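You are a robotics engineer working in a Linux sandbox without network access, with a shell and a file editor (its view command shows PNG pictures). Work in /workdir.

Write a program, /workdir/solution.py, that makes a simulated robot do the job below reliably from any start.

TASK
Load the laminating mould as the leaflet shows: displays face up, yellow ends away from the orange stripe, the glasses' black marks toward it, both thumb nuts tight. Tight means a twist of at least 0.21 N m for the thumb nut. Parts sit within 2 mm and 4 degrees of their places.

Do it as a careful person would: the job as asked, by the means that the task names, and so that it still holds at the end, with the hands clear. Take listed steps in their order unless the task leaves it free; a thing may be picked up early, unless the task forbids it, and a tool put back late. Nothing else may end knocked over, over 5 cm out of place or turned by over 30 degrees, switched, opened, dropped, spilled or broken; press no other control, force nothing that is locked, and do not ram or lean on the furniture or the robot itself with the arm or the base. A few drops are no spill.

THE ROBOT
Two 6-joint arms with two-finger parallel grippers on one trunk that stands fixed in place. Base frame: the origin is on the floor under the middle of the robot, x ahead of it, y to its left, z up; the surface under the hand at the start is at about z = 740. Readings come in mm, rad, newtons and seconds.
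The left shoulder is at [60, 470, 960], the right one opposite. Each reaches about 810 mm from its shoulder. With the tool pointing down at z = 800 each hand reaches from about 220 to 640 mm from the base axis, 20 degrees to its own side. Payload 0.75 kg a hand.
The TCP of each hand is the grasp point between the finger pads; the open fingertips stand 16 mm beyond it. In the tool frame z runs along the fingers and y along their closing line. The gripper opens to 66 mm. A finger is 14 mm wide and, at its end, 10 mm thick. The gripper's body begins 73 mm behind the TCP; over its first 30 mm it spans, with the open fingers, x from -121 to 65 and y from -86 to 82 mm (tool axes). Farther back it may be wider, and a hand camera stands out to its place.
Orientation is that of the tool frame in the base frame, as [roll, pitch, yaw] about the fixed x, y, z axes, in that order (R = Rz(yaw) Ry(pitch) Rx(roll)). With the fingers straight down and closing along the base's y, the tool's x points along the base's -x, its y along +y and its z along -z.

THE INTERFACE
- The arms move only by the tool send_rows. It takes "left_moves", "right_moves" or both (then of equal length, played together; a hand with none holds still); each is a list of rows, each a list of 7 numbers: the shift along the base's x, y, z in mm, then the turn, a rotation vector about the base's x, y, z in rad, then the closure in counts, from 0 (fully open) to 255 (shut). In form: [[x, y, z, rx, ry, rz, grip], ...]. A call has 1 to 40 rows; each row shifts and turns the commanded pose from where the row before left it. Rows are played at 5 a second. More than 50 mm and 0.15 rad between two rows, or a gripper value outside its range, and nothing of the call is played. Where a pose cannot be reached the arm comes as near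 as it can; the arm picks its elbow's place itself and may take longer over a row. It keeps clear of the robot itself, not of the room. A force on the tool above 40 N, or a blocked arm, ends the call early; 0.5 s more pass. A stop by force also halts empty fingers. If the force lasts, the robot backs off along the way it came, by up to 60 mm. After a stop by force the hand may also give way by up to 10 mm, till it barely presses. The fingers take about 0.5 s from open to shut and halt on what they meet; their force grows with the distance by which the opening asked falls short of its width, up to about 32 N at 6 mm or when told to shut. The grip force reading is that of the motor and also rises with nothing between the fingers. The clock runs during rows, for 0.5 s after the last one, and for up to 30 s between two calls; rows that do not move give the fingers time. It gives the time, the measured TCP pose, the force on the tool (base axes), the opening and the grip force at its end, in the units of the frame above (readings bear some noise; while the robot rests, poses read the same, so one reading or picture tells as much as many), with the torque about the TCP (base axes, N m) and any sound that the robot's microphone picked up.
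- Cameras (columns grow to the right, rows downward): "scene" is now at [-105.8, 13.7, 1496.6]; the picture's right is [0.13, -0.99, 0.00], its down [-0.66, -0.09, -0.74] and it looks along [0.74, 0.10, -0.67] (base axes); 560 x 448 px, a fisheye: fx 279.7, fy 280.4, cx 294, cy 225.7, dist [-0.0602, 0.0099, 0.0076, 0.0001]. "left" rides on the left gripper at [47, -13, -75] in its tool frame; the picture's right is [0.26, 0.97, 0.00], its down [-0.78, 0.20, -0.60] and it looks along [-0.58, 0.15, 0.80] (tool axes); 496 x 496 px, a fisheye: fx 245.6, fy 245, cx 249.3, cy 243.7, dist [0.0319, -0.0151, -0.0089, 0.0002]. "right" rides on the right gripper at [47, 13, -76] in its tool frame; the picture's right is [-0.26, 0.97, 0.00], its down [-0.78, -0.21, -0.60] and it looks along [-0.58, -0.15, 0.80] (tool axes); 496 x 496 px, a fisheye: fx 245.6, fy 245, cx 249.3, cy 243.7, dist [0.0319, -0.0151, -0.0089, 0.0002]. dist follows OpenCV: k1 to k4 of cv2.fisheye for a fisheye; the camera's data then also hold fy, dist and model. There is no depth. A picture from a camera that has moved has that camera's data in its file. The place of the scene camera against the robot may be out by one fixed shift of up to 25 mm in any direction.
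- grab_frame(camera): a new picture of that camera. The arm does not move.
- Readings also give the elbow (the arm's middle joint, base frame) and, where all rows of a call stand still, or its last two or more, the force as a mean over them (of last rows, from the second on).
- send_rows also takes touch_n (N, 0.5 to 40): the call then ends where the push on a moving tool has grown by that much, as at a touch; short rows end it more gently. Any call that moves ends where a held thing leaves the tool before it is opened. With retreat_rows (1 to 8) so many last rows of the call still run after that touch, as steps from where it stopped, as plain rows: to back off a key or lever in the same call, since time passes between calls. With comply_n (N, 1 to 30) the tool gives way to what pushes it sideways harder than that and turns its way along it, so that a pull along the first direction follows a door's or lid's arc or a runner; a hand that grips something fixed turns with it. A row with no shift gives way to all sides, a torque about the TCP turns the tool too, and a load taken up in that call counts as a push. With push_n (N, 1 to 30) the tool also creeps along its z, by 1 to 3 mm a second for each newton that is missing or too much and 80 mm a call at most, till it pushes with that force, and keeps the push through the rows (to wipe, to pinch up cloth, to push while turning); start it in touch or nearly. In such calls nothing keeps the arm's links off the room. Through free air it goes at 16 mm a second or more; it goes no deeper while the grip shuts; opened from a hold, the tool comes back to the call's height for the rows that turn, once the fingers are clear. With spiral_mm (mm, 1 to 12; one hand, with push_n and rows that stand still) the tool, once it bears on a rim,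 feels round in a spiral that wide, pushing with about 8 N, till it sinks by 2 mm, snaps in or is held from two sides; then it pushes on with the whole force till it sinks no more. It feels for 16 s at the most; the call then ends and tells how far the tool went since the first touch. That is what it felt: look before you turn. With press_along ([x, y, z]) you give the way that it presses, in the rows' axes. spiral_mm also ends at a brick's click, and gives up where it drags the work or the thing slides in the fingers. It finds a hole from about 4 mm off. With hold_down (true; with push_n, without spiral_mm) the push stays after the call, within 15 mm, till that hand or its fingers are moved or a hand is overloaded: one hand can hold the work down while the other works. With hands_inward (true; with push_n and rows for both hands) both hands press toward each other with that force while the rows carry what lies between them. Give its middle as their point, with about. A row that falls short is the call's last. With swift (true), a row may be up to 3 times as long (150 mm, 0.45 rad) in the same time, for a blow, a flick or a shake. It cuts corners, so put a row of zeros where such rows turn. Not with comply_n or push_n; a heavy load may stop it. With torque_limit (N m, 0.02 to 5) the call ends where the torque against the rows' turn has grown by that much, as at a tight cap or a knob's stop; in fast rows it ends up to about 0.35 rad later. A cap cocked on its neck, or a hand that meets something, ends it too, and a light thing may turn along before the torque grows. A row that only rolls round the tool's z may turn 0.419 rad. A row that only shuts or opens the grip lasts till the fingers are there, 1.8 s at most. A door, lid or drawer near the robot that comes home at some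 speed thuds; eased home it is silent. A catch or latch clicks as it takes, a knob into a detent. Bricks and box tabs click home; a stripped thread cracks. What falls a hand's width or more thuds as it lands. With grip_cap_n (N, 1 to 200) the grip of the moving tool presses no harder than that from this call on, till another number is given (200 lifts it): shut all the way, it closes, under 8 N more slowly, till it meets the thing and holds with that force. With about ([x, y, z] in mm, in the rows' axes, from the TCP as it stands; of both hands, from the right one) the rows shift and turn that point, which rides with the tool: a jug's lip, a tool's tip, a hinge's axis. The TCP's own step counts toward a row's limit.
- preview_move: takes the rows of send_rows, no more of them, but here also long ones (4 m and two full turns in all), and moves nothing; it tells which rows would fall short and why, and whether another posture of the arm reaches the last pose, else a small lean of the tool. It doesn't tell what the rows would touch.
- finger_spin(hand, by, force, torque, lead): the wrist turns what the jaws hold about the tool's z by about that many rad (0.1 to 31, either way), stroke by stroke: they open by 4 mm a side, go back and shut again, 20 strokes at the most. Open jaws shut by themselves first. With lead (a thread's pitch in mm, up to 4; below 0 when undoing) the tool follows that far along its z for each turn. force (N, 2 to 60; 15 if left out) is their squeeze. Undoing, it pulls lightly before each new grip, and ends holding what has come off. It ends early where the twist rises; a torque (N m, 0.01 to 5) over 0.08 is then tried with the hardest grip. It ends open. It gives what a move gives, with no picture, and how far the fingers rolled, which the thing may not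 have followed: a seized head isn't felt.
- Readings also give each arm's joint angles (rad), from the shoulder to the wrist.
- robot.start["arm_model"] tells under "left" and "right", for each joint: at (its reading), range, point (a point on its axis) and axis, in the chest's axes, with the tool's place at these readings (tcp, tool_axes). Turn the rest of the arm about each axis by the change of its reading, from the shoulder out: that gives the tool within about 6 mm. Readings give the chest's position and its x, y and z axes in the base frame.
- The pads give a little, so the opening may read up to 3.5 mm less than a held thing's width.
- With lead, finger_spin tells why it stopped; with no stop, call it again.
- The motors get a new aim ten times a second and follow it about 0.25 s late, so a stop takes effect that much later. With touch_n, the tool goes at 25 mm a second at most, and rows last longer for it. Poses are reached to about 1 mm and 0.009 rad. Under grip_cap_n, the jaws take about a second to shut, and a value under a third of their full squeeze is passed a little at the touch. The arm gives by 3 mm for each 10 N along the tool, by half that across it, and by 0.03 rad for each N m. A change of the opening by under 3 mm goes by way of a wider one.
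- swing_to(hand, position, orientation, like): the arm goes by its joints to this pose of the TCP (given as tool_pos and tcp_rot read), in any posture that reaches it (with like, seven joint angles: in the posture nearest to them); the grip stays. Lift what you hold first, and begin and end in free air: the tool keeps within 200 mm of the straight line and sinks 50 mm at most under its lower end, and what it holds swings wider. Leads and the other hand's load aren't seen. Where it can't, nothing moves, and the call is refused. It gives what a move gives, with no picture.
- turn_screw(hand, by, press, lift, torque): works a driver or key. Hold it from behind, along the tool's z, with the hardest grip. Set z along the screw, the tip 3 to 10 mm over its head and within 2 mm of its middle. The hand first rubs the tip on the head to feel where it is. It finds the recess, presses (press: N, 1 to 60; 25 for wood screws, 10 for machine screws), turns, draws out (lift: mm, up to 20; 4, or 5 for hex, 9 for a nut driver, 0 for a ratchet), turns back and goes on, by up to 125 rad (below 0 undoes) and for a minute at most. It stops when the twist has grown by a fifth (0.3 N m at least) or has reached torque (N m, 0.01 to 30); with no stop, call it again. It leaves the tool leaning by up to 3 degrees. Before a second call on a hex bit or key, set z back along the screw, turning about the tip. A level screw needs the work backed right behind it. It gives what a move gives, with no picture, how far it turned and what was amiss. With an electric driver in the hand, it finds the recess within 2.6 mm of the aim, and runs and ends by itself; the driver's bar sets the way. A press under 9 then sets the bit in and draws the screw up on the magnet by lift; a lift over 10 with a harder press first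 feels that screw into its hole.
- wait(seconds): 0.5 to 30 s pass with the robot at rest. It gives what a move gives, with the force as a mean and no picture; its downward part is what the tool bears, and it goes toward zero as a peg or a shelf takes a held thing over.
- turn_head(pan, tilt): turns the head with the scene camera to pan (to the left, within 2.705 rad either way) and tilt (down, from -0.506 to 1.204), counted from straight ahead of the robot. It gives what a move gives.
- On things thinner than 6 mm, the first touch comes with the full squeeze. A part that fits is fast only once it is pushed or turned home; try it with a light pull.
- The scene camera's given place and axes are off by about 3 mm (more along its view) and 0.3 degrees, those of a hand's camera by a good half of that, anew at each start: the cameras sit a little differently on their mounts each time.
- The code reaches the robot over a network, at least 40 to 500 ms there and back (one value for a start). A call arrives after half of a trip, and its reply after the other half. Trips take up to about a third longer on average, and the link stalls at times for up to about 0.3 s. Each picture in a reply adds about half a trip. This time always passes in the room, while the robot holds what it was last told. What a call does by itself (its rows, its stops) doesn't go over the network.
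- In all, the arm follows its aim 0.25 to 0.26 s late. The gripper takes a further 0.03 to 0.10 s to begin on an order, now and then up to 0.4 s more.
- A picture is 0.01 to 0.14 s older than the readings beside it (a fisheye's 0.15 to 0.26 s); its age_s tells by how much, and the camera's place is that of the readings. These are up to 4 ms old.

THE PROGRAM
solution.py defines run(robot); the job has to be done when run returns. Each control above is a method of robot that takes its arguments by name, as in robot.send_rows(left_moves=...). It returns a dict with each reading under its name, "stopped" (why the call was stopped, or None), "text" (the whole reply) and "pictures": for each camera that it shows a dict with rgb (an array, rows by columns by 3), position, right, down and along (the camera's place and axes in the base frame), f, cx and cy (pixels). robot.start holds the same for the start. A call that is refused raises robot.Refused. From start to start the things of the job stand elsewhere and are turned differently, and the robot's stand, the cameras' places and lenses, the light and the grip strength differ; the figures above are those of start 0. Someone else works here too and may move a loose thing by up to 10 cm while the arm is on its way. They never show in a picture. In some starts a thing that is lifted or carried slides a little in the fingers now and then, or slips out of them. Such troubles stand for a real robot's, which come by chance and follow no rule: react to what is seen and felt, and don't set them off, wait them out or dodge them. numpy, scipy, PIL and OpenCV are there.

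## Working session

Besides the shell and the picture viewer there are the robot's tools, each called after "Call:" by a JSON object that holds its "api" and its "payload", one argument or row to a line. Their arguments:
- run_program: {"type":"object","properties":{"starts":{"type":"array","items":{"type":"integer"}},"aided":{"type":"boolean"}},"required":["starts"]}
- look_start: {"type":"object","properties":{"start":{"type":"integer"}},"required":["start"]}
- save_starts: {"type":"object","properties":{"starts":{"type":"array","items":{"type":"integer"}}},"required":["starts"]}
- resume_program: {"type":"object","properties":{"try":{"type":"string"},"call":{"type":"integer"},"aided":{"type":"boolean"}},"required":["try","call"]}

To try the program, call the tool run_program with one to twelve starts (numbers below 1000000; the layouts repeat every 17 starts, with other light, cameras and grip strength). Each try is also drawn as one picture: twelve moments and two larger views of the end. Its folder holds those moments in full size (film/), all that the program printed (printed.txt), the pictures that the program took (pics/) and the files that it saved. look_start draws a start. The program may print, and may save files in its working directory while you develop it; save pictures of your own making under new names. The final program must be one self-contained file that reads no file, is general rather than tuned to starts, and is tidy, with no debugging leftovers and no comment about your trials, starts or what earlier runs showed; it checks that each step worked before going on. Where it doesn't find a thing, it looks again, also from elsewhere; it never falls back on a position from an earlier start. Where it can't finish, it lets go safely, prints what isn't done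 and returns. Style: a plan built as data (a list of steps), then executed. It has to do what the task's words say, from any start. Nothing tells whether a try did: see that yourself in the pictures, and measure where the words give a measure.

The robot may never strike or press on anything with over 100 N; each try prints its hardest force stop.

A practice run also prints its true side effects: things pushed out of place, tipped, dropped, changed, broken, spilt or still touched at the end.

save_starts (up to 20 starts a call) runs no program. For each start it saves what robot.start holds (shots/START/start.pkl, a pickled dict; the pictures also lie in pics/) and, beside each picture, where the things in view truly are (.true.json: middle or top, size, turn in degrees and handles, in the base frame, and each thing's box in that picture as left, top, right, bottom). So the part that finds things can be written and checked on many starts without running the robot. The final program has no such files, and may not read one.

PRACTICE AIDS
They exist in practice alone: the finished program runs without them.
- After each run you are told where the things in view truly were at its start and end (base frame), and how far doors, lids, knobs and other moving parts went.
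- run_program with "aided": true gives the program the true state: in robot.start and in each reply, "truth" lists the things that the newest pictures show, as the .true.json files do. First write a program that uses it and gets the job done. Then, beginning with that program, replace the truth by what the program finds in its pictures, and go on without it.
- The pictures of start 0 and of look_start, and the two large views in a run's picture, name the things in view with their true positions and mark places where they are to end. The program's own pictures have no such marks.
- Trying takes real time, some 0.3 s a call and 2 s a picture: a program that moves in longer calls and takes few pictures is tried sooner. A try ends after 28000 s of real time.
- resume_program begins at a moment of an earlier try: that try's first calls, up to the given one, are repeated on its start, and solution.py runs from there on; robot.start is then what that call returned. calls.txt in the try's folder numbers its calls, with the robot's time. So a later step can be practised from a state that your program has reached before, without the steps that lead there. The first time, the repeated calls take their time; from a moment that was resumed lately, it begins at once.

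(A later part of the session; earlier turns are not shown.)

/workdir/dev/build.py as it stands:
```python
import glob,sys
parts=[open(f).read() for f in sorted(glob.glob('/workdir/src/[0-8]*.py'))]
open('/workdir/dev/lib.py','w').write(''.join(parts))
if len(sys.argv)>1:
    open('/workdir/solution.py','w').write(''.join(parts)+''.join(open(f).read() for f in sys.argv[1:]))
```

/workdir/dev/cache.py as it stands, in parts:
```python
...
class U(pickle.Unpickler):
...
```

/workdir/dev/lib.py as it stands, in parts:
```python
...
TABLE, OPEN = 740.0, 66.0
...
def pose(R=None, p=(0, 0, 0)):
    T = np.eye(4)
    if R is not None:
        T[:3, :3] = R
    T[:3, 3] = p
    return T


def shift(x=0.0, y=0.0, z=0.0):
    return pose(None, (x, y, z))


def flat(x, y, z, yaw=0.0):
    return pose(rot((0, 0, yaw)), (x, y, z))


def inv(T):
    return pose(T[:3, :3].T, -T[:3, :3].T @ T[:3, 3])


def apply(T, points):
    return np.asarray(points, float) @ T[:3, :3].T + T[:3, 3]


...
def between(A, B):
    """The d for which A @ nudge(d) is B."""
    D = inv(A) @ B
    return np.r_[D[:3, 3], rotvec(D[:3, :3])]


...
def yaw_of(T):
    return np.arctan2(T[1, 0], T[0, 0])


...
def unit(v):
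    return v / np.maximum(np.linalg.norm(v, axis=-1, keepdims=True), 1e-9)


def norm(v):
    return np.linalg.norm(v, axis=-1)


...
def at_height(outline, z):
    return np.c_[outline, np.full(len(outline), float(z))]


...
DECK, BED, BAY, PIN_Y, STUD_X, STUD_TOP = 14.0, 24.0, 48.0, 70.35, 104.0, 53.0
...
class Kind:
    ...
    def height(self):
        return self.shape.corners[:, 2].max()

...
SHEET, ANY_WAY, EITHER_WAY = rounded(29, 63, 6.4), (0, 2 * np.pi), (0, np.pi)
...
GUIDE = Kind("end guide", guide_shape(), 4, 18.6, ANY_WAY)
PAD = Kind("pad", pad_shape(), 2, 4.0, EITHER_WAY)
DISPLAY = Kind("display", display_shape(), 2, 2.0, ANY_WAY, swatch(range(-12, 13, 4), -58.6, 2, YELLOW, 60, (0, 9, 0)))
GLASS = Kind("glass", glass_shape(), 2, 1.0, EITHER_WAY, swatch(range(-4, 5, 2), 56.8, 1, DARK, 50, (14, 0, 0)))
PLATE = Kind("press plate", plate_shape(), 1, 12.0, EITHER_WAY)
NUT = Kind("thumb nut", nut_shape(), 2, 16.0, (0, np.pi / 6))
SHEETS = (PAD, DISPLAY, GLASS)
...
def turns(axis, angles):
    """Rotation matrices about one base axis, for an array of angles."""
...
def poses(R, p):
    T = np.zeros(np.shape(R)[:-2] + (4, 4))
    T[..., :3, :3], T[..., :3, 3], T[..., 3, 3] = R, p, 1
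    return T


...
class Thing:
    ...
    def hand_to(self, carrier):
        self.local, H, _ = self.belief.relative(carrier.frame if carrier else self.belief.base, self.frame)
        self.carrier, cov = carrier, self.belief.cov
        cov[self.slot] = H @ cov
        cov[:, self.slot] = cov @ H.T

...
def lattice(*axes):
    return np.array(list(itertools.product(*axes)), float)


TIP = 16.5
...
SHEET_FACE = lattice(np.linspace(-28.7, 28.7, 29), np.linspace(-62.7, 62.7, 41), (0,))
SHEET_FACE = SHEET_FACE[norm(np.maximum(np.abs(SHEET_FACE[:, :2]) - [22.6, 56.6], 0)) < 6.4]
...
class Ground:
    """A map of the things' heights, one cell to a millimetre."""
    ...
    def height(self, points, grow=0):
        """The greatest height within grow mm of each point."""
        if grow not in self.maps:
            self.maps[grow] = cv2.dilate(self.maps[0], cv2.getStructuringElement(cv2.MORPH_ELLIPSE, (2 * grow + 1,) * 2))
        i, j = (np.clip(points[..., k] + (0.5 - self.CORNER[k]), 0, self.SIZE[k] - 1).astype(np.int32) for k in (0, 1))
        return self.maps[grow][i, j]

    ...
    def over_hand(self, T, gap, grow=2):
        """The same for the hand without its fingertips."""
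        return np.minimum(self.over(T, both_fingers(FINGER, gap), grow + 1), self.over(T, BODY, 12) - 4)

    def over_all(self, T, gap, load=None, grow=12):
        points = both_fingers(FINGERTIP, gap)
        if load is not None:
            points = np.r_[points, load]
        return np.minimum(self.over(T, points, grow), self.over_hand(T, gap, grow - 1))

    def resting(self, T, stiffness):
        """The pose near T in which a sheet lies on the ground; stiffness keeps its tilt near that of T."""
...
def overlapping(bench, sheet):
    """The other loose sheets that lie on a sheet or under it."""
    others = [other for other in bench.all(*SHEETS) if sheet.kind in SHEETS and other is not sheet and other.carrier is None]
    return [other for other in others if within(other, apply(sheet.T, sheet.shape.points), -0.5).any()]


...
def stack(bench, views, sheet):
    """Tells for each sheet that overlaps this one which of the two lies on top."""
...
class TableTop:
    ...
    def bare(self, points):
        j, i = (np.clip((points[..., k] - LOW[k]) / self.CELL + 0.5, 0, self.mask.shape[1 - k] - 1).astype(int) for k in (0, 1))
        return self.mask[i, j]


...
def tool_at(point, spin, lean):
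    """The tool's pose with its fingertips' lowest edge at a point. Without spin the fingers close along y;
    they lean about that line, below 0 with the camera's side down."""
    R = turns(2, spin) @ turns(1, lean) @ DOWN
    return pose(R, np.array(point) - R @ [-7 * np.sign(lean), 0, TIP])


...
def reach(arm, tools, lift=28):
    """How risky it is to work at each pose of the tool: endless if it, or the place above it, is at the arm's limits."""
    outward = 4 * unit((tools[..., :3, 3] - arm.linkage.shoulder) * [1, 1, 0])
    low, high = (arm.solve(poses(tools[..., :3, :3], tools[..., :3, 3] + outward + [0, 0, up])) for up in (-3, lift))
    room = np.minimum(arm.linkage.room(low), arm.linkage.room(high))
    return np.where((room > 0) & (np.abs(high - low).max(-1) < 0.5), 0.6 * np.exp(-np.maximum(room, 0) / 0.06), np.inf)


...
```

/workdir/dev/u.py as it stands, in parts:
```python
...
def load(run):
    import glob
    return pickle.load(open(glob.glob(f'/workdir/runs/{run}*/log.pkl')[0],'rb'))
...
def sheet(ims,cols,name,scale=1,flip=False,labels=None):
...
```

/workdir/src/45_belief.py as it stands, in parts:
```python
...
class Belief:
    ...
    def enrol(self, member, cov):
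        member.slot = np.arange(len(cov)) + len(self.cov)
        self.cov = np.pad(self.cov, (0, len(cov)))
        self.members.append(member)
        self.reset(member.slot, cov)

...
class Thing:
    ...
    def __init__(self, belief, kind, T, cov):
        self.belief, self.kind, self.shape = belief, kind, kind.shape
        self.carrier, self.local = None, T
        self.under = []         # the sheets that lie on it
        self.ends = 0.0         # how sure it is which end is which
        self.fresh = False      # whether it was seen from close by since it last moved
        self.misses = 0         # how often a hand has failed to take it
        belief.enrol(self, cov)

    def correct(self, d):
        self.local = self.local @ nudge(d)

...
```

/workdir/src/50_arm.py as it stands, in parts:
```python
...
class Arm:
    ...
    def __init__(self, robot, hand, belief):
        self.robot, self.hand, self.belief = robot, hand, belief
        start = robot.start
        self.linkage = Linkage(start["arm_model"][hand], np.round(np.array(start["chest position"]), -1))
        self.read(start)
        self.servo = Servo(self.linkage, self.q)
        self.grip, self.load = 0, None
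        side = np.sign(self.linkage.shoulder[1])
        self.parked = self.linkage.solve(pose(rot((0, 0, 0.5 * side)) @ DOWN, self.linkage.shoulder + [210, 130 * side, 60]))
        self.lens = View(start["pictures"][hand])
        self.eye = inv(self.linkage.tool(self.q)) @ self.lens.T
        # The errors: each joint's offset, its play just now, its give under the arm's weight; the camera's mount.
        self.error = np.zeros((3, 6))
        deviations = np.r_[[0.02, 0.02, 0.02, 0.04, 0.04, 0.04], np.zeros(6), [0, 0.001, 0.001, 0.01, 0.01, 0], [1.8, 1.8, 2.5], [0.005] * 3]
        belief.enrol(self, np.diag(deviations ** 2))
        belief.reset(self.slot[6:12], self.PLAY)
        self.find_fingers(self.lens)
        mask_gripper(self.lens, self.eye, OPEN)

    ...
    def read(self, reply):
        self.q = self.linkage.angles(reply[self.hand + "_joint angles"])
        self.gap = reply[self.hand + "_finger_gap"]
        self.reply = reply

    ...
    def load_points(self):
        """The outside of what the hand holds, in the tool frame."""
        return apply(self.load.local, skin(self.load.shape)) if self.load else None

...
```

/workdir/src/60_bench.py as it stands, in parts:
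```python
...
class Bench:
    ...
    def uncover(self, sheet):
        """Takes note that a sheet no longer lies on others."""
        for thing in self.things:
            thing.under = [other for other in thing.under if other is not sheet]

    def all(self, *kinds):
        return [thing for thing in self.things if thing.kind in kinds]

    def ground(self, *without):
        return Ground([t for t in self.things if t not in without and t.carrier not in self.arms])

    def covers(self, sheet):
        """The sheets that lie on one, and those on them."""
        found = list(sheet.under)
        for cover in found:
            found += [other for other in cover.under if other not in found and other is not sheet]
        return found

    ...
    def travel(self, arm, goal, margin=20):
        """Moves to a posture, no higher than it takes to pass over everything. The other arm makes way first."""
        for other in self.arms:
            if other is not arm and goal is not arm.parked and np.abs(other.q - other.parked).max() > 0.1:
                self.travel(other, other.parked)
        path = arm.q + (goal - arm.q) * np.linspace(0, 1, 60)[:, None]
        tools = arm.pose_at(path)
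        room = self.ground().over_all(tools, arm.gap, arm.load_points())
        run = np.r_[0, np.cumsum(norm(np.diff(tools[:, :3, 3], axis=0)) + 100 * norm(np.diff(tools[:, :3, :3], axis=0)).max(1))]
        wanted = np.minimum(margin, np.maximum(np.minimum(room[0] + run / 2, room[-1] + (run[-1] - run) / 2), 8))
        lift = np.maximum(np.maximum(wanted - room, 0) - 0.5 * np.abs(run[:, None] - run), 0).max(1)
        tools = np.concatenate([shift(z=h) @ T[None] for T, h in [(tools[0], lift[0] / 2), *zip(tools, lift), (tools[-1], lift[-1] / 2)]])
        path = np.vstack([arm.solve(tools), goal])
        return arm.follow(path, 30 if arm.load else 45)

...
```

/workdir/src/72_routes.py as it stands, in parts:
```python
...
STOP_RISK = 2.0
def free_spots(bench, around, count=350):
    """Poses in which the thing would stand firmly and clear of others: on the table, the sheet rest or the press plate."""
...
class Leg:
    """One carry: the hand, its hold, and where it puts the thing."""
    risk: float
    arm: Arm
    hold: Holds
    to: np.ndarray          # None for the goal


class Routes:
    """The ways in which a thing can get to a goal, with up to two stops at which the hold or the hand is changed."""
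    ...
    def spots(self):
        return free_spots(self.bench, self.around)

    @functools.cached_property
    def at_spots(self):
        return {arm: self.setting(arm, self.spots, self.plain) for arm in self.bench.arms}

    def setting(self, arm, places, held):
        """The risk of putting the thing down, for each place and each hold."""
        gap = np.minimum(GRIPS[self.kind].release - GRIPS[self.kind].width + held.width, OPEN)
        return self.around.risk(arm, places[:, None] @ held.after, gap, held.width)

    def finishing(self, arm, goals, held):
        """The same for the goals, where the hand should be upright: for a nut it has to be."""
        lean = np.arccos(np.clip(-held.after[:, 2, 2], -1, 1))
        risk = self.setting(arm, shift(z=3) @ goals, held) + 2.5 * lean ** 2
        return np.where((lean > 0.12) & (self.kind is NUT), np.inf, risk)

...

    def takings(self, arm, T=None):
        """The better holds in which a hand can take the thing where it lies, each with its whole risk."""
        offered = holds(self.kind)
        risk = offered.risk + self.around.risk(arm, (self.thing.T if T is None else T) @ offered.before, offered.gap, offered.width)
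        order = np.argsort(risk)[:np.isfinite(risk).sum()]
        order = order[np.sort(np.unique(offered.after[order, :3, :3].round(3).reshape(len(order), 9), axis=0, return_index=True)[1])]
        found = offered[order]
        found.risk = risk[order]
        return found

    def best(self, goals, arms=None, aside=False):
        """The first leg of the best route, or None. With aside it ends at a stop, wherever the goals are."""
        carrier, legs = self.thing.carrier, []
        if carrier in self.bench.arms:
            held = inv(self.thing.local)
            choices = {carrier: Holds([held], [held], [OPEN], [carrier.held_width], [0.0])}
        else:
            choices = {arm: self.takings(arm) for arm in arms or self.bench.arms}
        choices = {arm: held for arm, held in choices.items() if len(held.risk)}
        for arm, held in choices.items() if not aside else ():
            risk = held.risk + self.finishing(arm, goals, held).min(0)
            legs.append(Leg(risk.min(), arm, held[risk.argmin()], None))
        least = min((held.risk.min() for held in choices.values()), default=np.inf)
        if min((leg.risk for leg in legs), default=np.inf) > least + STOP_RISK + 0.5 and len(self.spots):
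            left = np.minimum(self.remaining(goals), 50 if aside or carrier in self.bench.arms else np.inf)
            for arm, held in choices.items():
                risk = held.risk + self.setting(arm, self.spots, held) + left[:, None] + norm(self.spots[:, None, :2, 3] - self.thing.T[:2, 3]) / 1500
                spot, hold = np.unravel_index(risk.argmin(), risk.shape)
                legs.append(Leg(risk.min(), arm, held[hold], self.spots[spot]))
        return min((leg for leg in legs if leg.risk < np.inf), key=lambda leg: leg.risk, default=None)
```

```bash
cd /workdir && export OMP_NUM_THREADS=1 OPENBLAS_NUM_THREADS=1 && python - <<'EOF'
s=open('src/72_routes.py').read()
s=s.replace('''    """One carry: the hand, its hold, and where it puts the thing."""
    risk: float
    arm: Arm
    hold: Holds
    to: np.ndarray          # None for the goal
''','''    """One carry: the hand, its hold, and where it puts the thing."""
    risk: float
    thing: Thing
    arm: Arm
    hold: Holds
    to: np.ndarray
    final: bool
''')
s=s.replace('''            risk = held.risk + self.finishing(arm, goals, held).min(0)
            legs.append(Leg(risk.min(), arm, held[risk.argmin()], None))
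''','''            legs.append(self.safest(arm, held, goals, self.finishing(arm, goals, held), True))
''')
s=s.replace('''                risk = held.risk + self.setting(arm, self.spots, held) + left[:, None] + norm(self.spots[:, None, :2, 3] - self.thing.T[:2, 3]) / 1500
                spot, hold = np.unravel_index(risk.argmin(), risk.shape)
                legs.append(Leg(risk.min(), arm, held[hold], self.spots[spot]))
''','''                legs.append(self.safest(arm, held, self.spots, self.setting(arm, shift(z=2) @ self.spots, held) + left[:, None], False))
''')
s=s.replace('''    def best(self, goals, arms=None, aside=False):''','''    def safest(self, arm, held, places, onward, final):
        risk = held.risk + onward + norm(places[:, None, :2, 3] - self.thing.T[:2, 3]) / 1500
        place, hold = np.unravel_index(risk.argmin(), risk.shape)
        return Leg(risk.min(), self.thing, arm, held[hold], places[place], final)

    def best(self, goals, aside=False):''')
s=s.replace("for arm in arms or self.bench.arms}","for arm in self.bench.arms}")
s=s.replace('''    def takings(self, arm, T=None):''','''    def takings(self, arm):''')
s=s.replace('''(self.thing.T if T is None else T) @ offered.before, offered.gap, offered.width)
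''','''self.thing.T @ offered.before, offered.gap, offered.width)
        risk += self.thing.misses * self.bench.random.uniform(0.5, 1.5, len(risk))
''')
s=s.replace("[carrier.held_width]","[carrier.hold.width]")
open('src/72_routes.py','w').write(s)
s=open('src/50_arm.py').read()
s=s.replace("self.grip, self.load = 0, None","self.grip, self.load, self.hold = 0, None, None")
open('src/50_arm.py','w').write(s)
s=open('src/60_bench.py').read()
s=s.replace('''        room = self.ground().over_all(tools, arm.gap, arm.load_points())
''','''        room = self.ground(floor=TABLE + 20 * (np.ptp(tools[:, :2, 3], axis=0).max() > 60)).over_all(tools, arm.gap, arm.load_points())
''')
s=s.replace('''    def ground(self, *without):
        return Ground([t for t in self.things if t not in without and t.carrier not in self.arms])''','''    def ground(self, *without, floor=TABLE):
        return Ground([t for t in self.things if t not in without and t.carrier not in self.arms], floor)''')
open('src/60_bench.py','w').write(s)
EOF
cat > src/74_shoves.py <<'EOF'

# ---------------------------------------------------------------- drawing a sheet to where it can be taken

@dataclass
class Shove:
    """Both fingertips press on a sheet and draw it along. The poses are given in the sheet's frame at the start."""
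    risk: float
    thing: Thing
    arm: Arm
    gap: float
    tools: np.ndarray
    to: np.ndarray


def slid(T, x, y, yaw):
    return pose(turns(2, yaw) @ T[:3, :3], T[:3, 3] + [x, y, 0])


def sliding(ground, start, move):
    """The poses through which a sheet goes when it is drawn along, or None if it would run into something."""
    steps = int((norm(move[:2]) + 60 * abs(move[2])) / 4) + 1
    path = [start]
    for _ in range(steps):
        T = slid(path[-1], *move / steps)
        rim = apply(T, GLASS.shape.points[~GLASS.shape.marked] * [1, 1, 0])
        before = path[-1][2, 3] - (rim[:, :2] - path[-1][:2, 3]) @ path[-1][:2, 2] / path[-1][2, 2]
        if (ground.height(rim, 1) > np.maximum(rim[:, 2], before) + 1.3).any():
            return None
        path.append(ground.resting(T, 25))
    return np.array(path)


def pressings(around, arm, path):
    """The ways in which a hand can press on a sheet all along its path: (risk, gap, the tool's poses)."""
    for spin in np.arange(24) * np.pi / 12:
        across = (path @ flat(0, 0, 0, spin))[:, :3, 1]
        level = unit(np.cross(across, [0, 0, 1]))
        frames = poses(np.stack([level, across, np.cross(level, across)], 2), (path @ [0, 0, around.thing.kind.height, 1])[:, :3])
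        gap = min(OPEN, 2 * (20 / max(abs(np.sin(spin)), 0.1) - 10))
        for lean in (0.3, -0.3, 0.45, -0.45, -0.6, -0.74, -0.87):
            tools = frames @ tool_at((0, 0, 0), 0, lean)
            risk = reach(arm, tools).max()
            if risk < np.inf and around.ground.over_hand(tools, gap).min() > 5:
                yield risk + lean ** 2 + (OPEN - gap) / 40, gap, tools


def best_shove(bench, sheet):
    """The safest way to draw a sheet to a place where a hand can take it, or None."""
    routes, start = Routes(bench, sheet), sheet.T
    around, plain = routes.around, routes.plain

    def taking(places):
        return np.min([(routes.setting(arm, places, plain) + plain.risk).min(1) for arm in bench.arms], 0)

    moves = bench.random.uniform(-1, 1, (1500, 3)) * [80, 80, 0.8]
    moves = moves[(norm(moves[:, :2]) > 70 * np.abs(moves[:, 2])) & (norm(moves[:, :2]) > 12)]
    moves = moves[np.argsort(norm(moves[:, :2]) + 60 * np.abs(moves[:, 2]))]
    ends = np.array([flat(*start[:2, 3] + move[:2], start[2, 3], yaw_of(start) + move[2]) for move in moves])
    within_reach = np.min([reach(arm, ends[:, None] @ plain.after).min(1) for arm in bench.arms], 0) < np.inf
    found, rim = [], at_height(SHEET, 0)
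    for move, end in zip(moves[within_reach], ends[within_reach]):
        if len(found) < 40 and bench.top.bare(apply(end, rim)).all() and (path := sliding(around.ground, start, move)) is not None:
            risk = np.minimum(taking(path[[-1, len(path) * 3 // 4]]), [np.inf, 6]) @ [0.7, 0.3]
            crossed = (around.loose.height(apply(end, SHEET_FACE), 3) > 0).mean()
            if risk < np.inf:
                found.append((risk + len(path) / 16 + 4 * crossed, path))
    shoves = []
    for risk, path in sorted(found, key=lambda f: f[0])[:5]:
        for arm in bench.arms:
            shoves += [Shove(1.5 + risk + more, sheet, arm, gap, inv(start) @ tools, inv(start) @ path[-1])
                       for more, gap, tools in pressings(around, arm, path)]
    return min(shoves, key=lambda shove: shove.risk, default=None)


def next_move(bench, thing, goals, aside=False):
    """What to do next to get a thing to a goal: carry it, draw it along, or carry a neighbour out of the way."""
    leg = Routes(bench, thing).best(goals(thing), aside)
    if leg and (leg.hold.risk < 3 or thing.carrier in bench.arms):
        return leg
    moves = [(leg.hold.risk, leg)] if leg else []
    if thing.kind in SHEETS and (shove := best_shove(bench, thing)):
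        moves.append((shove.risk, shove))
    for other in bench.all(GUIDE, NUT, *SHEETS):
        if other is not thing and other.carrier is None and not other.under and norm(other.T[:2, 3] - thing.T[:2, 3]) < 160:
            then = Routes(bench, thing, other).best(goals(thing), aside)
            first = then and then.hold.risk < 3 and Routes(bench, other).best(goals(other), True)
            if first:
                moves.append((then.hold.risk + first.hold.risk + STOP_RISK, first))
    return min(moves, key=lambda move: move[0], default=(0, None))[1]
EOF
python dev/build.py; cd dev; cat > t29.py <<'EOF'
from cache import *
from scipy.optimize import linear_sum_assignment
STEPS=[(GUIDE,[[flat(sx*BAY,sy*PIN_Y,DECK,np.pi*(sy>0))] for sx in (-1,1) for sy in (1,-1)]),
 (PAD,[[flat(s*BAY,0,24,y) for y in (0,np.pi)] for s in (-1,1)]),(DISPLAY,[[flat(s*BAY,0,28)] for s in (-1,1)]),(GLASS,[[flat(s*BAY,0,30)] for s in (-1,1)]),
 (PLATE,[[flat(0,0,31,y) for y in (0,np.pi)]]),(NUT,[[flat(s*STUD_X,0,50,y) for y in np.arange(12)*np.pi/6] for s in (-1,1)])]
def desc(m):
    t=m.thing; s=' '+t.kind.name.split()[-1][:3]+'(%d,%d)'%tuple(t.T[:2,3])+m.arm.hand[0].upper()
    if isinstance(m,Shove): d=(t.T@m.to); return s+'SHOVE%.1f[%d,%d,%d]g%d'%(m.risk,*(d[:2,3]-t.T[:2,3]),np.degrees(yaw_of(m.to)),m.gap)
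    H=m.hold.after; lean=np.arcsin(H[2,0]); sk=np.degrees(norm(between(m.hold.before,H)[3:])); p=apply(H,[0,0,TIP])
    return s+'%.1f/%.1f'%(m.hold.risk,m.risk)+('l%.2f'%lean if abs(lean)>.01 else '')+('s%d'%sk if sk>1 else '')+('r%.2f'%H[2,1] if abs(H[2,1])>.01 else '')+('>(%d,%d,%d)'%tuple(m.to[:3,3]-[0,0,740]) if not m.final else '')
for i in [int(a) for a in sys.argv[1:] if a.isdigit()]:
    B,v,cv,V,tr=U(open(f'/workdir/cache/f{i}.pkl','rb')).load(); t0=time.process_time(); out=[]
    for kind,places in STEPS:
        places=[B.mould.T@np.array(p) for p in places]
        while places:
            things=[t for t in B.all(kind) if t.carrier is None]
            R=[Routes(B,t,*B.covers(t)) for t in things]
            legs=[[r.best(p) for p in places] for r in R]
            C=np.array([[l.risk if l else 12 for l in row] for row in legs])
            a,b=min(zip(*linear_sum_assignment(C)),key=lambda ab:C[ab]+20*len(B.covers(things[ab[0]])))
            t=things[a]; g=places.pop(b); s=''; n=0
            goals=lambda u: g if u is t else B.mould.T@np.array([p for k,ps in STEPS if k is u.kind for q in ps for p in q])
            while n<9:
                u=next(x for x in [t]+B.covers(t) if not x.under)
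                m=next_move(B,u,goals,u is not t); n+=1
                if m is None: s+=' NONE '+u.kind.name+str(u.T[:2,3].round()); break
                s+=desc(m); B.uncover(m.thing)
                if isinstance(m,Shove):
                    m.thing.local=m.thing.T@m.to
                    for o in overlapping(B,m.thing): o.under.append(m.thing)
                elif m.final: break
                else: m.thing.local=m.to
            t.local=g[0]; t.hand_to(B.mould); B.uncover(t)
            if 'v' in sys.argv or (n>1 and kind is not NUT) or m is None or m.risk>3: out.append(s)
    print(i,'%.0fs'%(time.process_time()-t0),' |'.join(out),flush=True)
EOF
(python t29.py 0 1 2 3 4 5 6 7 > /tmp/a.txt 2>&1 &  python t29.py 8 9 10 11 12 13 15 16 > /tmp/b.txt 2>&1; wait); cat /tmp/a.txt /tmp/b.txt
```

```text
0 41s  pad(600,300)LSHOVE2.0[-1,-17,1]g66 pad(599,282)LSHOVE2.1[-3,-17,-5]g66 pad(596,265)LSHOVE2.0[4,12,-1]g66 pad(600,277)LSHOVE2.0[-9,9,-2]g66 pad(591,287)LSHOVE1.9[-13,-2,1]g66 pad(577,285)LSHOVE2.0[-9,11,3]g66 pad(567,296)LSHOVE2.0[-12,7,3]g66 pad(555,304)LSHOVE2.0[11,-6,3]g66 pad(566,297)LSHOVE1.9[-2,12,1]g66 | gla(647,-120)R1.9/4.7l-0.74s6>(455,-247,0) gla(455,-247)R0.5/0.6 | gla(596,-136)RSHOVE3.1[-20,-39,13]g66 gla(575,-176)R0.4/0.7l0.15
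1 16s  gui(611,-82)R3.0/5.3l-0.87s34>(294,-48,0) gui(294,-48)L0.0/0.2 | gla(636,352)L0.2/2.2l0.30>(578,340,10) dis(664,381)LSHOVE3.8[6,-33,10]g66 dis(670,347)L1.3/2.0l0.45s6
2 18s  pad(640,305)LSHOVE3.2[11,32,-16]g66 pad(652,337)L0.7/1.2l0.30r0.06 | dis(608,7)R3.7/5.9l-0.87
3 31s  gui(500,-124)R0.0/2.2>(326,-7,0) gui(326,-7)L0.0/0.2 | gui(664,-91)R1.4/3.7l-0.74s17>(299,-16,0) gui(299,-16)L0.0/0.2 | dis(556,84)L2.8/3.5l-0.45 | gla(618,194)LSHOVE5.7[-33,-3,17]g66 gla(584,190)L0.3/2.5l-0.30>(558,360,11) dis(623,241)L0.8/1.5l0.45 | gla(563,106)LSHOVE2.6[-17,39,0]g66 gla(545,146)L0.2/0.3
4 26s  gla(618,274)L0.5/2.6l0.30>(549,399,11) pad(642,295)L0.7/1.5l0.45 | gla(590,-15)L4.0/6.2l-0.74s12>(554,309,11) dis(598,63)LSHOVE4.1[-50,-60,0]g66 dis(547,3)R0.7/3.1l-0.60>(501,-175,0) dis(501,-175)R0.3/0.4
5 25s  pad(603,158)LSHOVE2.6[-21,0,-7]g60 pad(582,158)LSHOVE2.3[-24,-7,1]g66 pad(557,150)LSHOVE2.1[1,-15,0]g66 pad(559,135)LSHOVE2.1[3,14,-2]g66 pad(562,149)LSHOVE2.1[4,-11,0]g66 pad(567,137)L1.3/7.7l0.30r-0.12>(539,67,11) pad(539,67)R2.0/3.6l-0.74 | gla(621,-157)R3.0/5.1l-0.30s6r0.12>(572,-224,11) dis(558,-98)R2.5/2.8l0.30 | gla(623,-117)RSHOVE3.3[-31,-11,20]g66 gla(591,-128)R0.5/1.1l-0.45
6 17s  pad(591,69)L2.8/3.5l-0.45 | dis(664,137)LSHOVE5.1[8,73,10]g60 dis(673,210)L1.3/2.5l-0.60 | NONE glass[651. -73.]
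7 18s  gla(547,281)L2.4/4.5l0.15>(514,198,11) pad(592,296)L0.2/0.7l-0.30 | dis(563,8)R3.8/4.9l-0.60 | dis(666,107)LSHOVE6.8[2,51,28]g60 dis(669,158)L1.8/3.4l-0.74
8 40s  pad(586,222)LSHOVE3.0[32,5,5]g66 pad(618,227)LSHOVE2.3[13,7,0]g66 pad(631,235)LSHOVE2.5[-12,0,-2]g66 pad(619,234)LSHOVE2.5[17,4,2]g66 pad(637,239)LSHOVE2.5[-16,0,1]g66 pad(620,238)LSHOVE2.5[13,2,6]g66 pad(634,240)LSHOVE2.8[4,-13,4]g66 pad(638,226)LSHOVE2.6[2,20,-3]g66 pad(641,246)LSHOVE2.6[-12,-14,-10]g66 | dis(608,-122)R2.9/3.3l-0.30 | dis(665,126)LSHOVE4.9[-7,66,11]g59 dis(658,192)L1.2/3.8l-0.60>(522,288,11) dis(522,288)L0.3/0.7l0.15 | gla(540,59)L2.0/5.8l-0.74s6>(521,-18,11) gla(521,-18)R0.9/1.6l-0.45
9 15s  gla(511,33)L2.5/4.5l0.30>(492,133,10) dis(563,-1)L2.9/4.0l-0.60
10 16s  dis(594,164)L3.4/4.0l0.45 | dis(593,9)R2.4/4.4l-0.87
11 18s  gla(645,222)L2.2/4.4l-0.60>(543,375,11) pad(617,280)L0.2/0.7l0.30 | gla(609,34)L2.9/5.0l-0.74s6>(537,219,11) dis(579,-46)R1.7/3.2l-0.74s6
12 19s  gla(584,57)LSHOVE3.4[-51,-9,1]g66 gla(533,48)L0.4/2.6l0.45>(552,235,10) dis(624,64)L0.9/2.1l-0.60 | gla(656,-91)RSHOVE6.0[-10,-74,-34]g66 gla(646,-165)R1.2/3.8l-0.60>(559,-84,10) gla(559,-84)R0.2/0.6l-0.30
13 22s  gla(502,15)LSHOVE5.1[-16,-24,15]g66 gla(485,-9)L0.7/2.9l-0.45>(552,364,10) dis(547,1)L1.1/1.8l-0.45s6
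15 20s  dis(607,-24)L4.8/7.1l-0.87>(544,173,11) dis(544,173)L0.0/0.2 | dis(658,166)LSHOVE3.4[-46,4,12]g66 dis(611,171)L1.5/2.3l-0.15r0.06 | gla(639,316)LSHOVE2.3[-20,18,-6]g66 gla(618,334)L0.1/0.3
16 18s  dis(637,192)L1.7/3.9l-0.74s6>(607,344,11) dis(607,344)L0.0/0.3 | dis(632,-25)RSHOVE5.3[-40,-19,-33]g60 dis(592,-44)R1.1/3.5l-0.60>(521,-171,0) dis(521,-171)R0.3/0.4
```

```bash
cd /workdir && export OMP_NUM_THREADS=1 OPENBLAS_NUM_THREADS=1 && python - <<'EOF'
s=open('src/72_routes.py').read()
s=s.replace('''@dataclass
class Leg:''','''def spots_across(bench, around):
    """Poses in which a sheet would lie across both bays of the mould, where both hands get at it."""
    offered = lattice((-6, 0, 6), (-0.3, -0.15, 0, 0.15, 0.3), (-np.pi / 2, np.pi / 2))
    return np.array([around.ground.resting(bench.mould.T @ flat(0, y, BED, skew + way), 25) for y, skew, way in offered])


@dataclass
class Leg:''')
s=s.replace('''        return free_spots(self.bench, self.around)
''','''        spots = free_spots(self.bench, self.around)
        return np.r_[spots, spots_across(self.bench, self.around)] if self.kind in SHEETS else spots
''')
s=s.replace('''            for arm, held in choices.items():
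                legs.append(self.safest(arm, held, self.spots''','''            left[aside & (norm(self.spots[:, :2, 3] - self.bench.mould.T[:2, 3]) < 80)] = np.inf
            for arm, held in choices.items():
                legs.append(self.safest(arm, held, self.spots''')
open('src/72_routes.py','w').write(s)
s=open('src/74_shoves.py').read()
s=s.replace("moves = bench.random.uniform(-1, 1, (1500, 3)) * [80, 80, 0.8]","moves = bench.random.uniform(-1, 1, (3000, 3)) * [140, 140, 0.9] * bench.random.uniform(0.3, 1, (3000, 1))")
s=s.replace("Shove(1.5 + risk + more,","Shove(1.5 + sheet.shoves + risk + more,")
open('src/74_shoves.py','w').write(s)
s=open('src/45_belief.py').read()
s=s.replace("        belief.enrol(self, cov)\n\n    def correct(self, d):\n        self.local","        self.shoves = 0         # how often it was drawn along\n        belief.enrol(self, cov)\n\n    def correct(self, d):\n        self.local")
open('src/45_belief.py','w').write(s)
s=open('dev/t29.py').read()
s=s.replace("t0=time.process_time(); out=[]","t0=time.process_time(); out=[]\n    for t in B.things: t.shoves=0")
s=s.replace("m.thing.local=m.thing.T@m.to\n","m.thing.local=m.thing.T@m.to; m.thing.shoves+=1\n")
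open('dev/t29.py','w').write(s)
EOF
python dev/build.py; cd dev; (python t29.py 0 1 2 3 4 5 6 7 > /tmp/a.txt 2>&1 &  python t29.py 8 9 10 11 12 13 15 16 > /tmp/b.txt 2>&1; wait); cat /tmp/a.txt /tmp/b.txt
```

```text
0 22s  pad(609,210)L0.2/2.5l-0.30>(372,-48,27) pad(372,-48)R0.0/0.0 | gla(647,-120)R1.9/4.7l-0.74s6>(451,-236,0) gla(451,-236)R0.5/0.6 | gla(596,-136)RSHOVE3.4[-34,-23,6]g66 gla(561,-160)R0.8/1.0
1 19s  gui(611,-82)R3.0/5.3l-0.87s34>(294,-48,0) gui(294,-48)L0.0/0.2 | gla(636,352)L0.2/2.2l0.30>(578,340,10) dis(664,381)LSHOVE3.0[1,12,9]g66 dis(665,394)L1.2/1.7l0.30s6
2 19s  pad(640,305)LSHOVE3.2[2,25,-17]g66 pad(643,330)L0.6/1.1l0.30r0.06 | dis(608,7)R3.7/5.9l-0.87
3 30s  gui(500,-124)R0.0/2.2>(326,-7,0) gui(326,-7)L0.0/0.2 | gui(664,-91)R1.4/3.7l-0.74s17>(299,-16,0) gui(299,-16)L0.0/0.2 | dis(556,84)L2.8/3.5l-0.45 | gla(618,194)LSHOVE5.7[-27,0,14]g66 gla(590,194)L0.4/2.6l0.45>(539,323,11) dis(623,241)L0.8/1.5l0.45 | gla(563,106)LSHOVE2.8[-17,32,0]g66 gla(545,139)L0.5/0.6l-0.15
4 27s  gla(618,274)L0.5/2.6l0.30>(549,399,11) pad(642,295)L0.7/1.5l0.45 | gla(590,-15)L4.0/6.2l-0.74s12>(554,309,11) dis(598,63)LSHOVE4.2[-50,-55,-1]g66 dis(547,7)R1.0/3.2l-0.60>(369,39,29) dis(369,39)L0.0/0.1
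5 14s  pad(596,244)L0.4/2.7l0.45>(370,-105,27) pad(370,-105)R0.0/0.0 | gla(621,-157)R3.0/5.1l0.30s6r-0.12>(552,-223,11) dis(558,-98)R2.5/2.8l0.30 | gla(623,-117)RSHOVE3.3[-25,-15,19]g66 gla(597,-132)R0.5/1.2l-0.45
6 22s  pad(591,69)L2.8/3.5l-0.45 | dis(664,137)LSHOVE5.3[4,70,4]g60 dis(668,208)L1.7/2.8l-0.60s6 | gla(651,-73)RSHOVE8.3[-20,-110,-32]g66 gla(630,-183)R2.9/3.6l0.45
7 24s  gla(547,281)L2.4/4.5l0.15>(514,198,11) pad(592,296)L0.2/0.7l-0.30 | dis(563,8)R3.8/4.9l-0.60 | dis(666,107)LSHOVE6.6[-2,49,27]g60 dis(663,156)L1.9/3.0l-0.60s6
8 19s  pad(612,317)L0.6/3.1l-0.30>(362,-89,27) pad(362,-89)R0.0/0.0 | dis(608,-122)R2.9/3.3l-0.30 | dis(665,126)LSHOVE4.6[-1,24,17]g59 dis(663,150)L1.5/3.8l-0.74>(519,282,11) dis(519,282)L0.0/0.4l0.15 | gla(540,59)L0.9/3.1l-0.45>(362,-89,30) gla(362,-89)R0.0/0.0
9 15s  gla(511,33)L2.5/4.5l0.30>(492,133,10) dis(563,-1)L2.9/4.0l-0.60
10 19s  dis(594,164)L3.4/4.0l0.45 | dis(593,9)R2.4/4.4l-0.87
11 15s  gla(645,222)L2.2/4.4l-0.60>(543,375,11) pad(617,280)L0.2/0.7l0.30 | gla(609,34)L2.9/5.0l-0.74s6>(537,219,11) dis(579,-46)R1.7/3.2l-0.74s6
12 20s  gla(584,57)L5.1/7.2l-0.60s6r0.12>(536,159,10) dis(624,64)L0.9/2.1l-0.60 | gla(656,-91)RSHOVE5.8[0,-77,-34]g66 gla(656,-168)R1.3/3.7l-0.60>(365,29,30) gla(365,29)L0.0/0.1
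13 21s  gla(502,15)LSHOVE5.5[-18,-12,1]g66 gla(483,2)L0.6/2.8l-0.15>(480,375,10) dis(547,1)L1.1/1.8l-0.45s6
15 24s  dis(607,-24)L4.8/7.1l-0.87>(544,173,11) dis(544,173)L0.0/0.2 | dis(658,166)LSHOVE3.5[-52,15,0]g66 dis(605,181)L0.9/1.6l0.15r-0.06 | gla(639,316)LSHOVE2.2[-23,10,-1]g66 gla(616,326)L0.1/0.4l0.15
16 21s  dis(637,192)L1.7/3.9l-0.74s6>(607,344,11) dis(607,344)L0.0/0.3 | dis(632,-25)RSHOVE6.6[-39,2,-27]g60 dis(593,-22)R1.4/3.9l-0.74>(510,-165,0) dis(510,-165)R0.3/0.4
```

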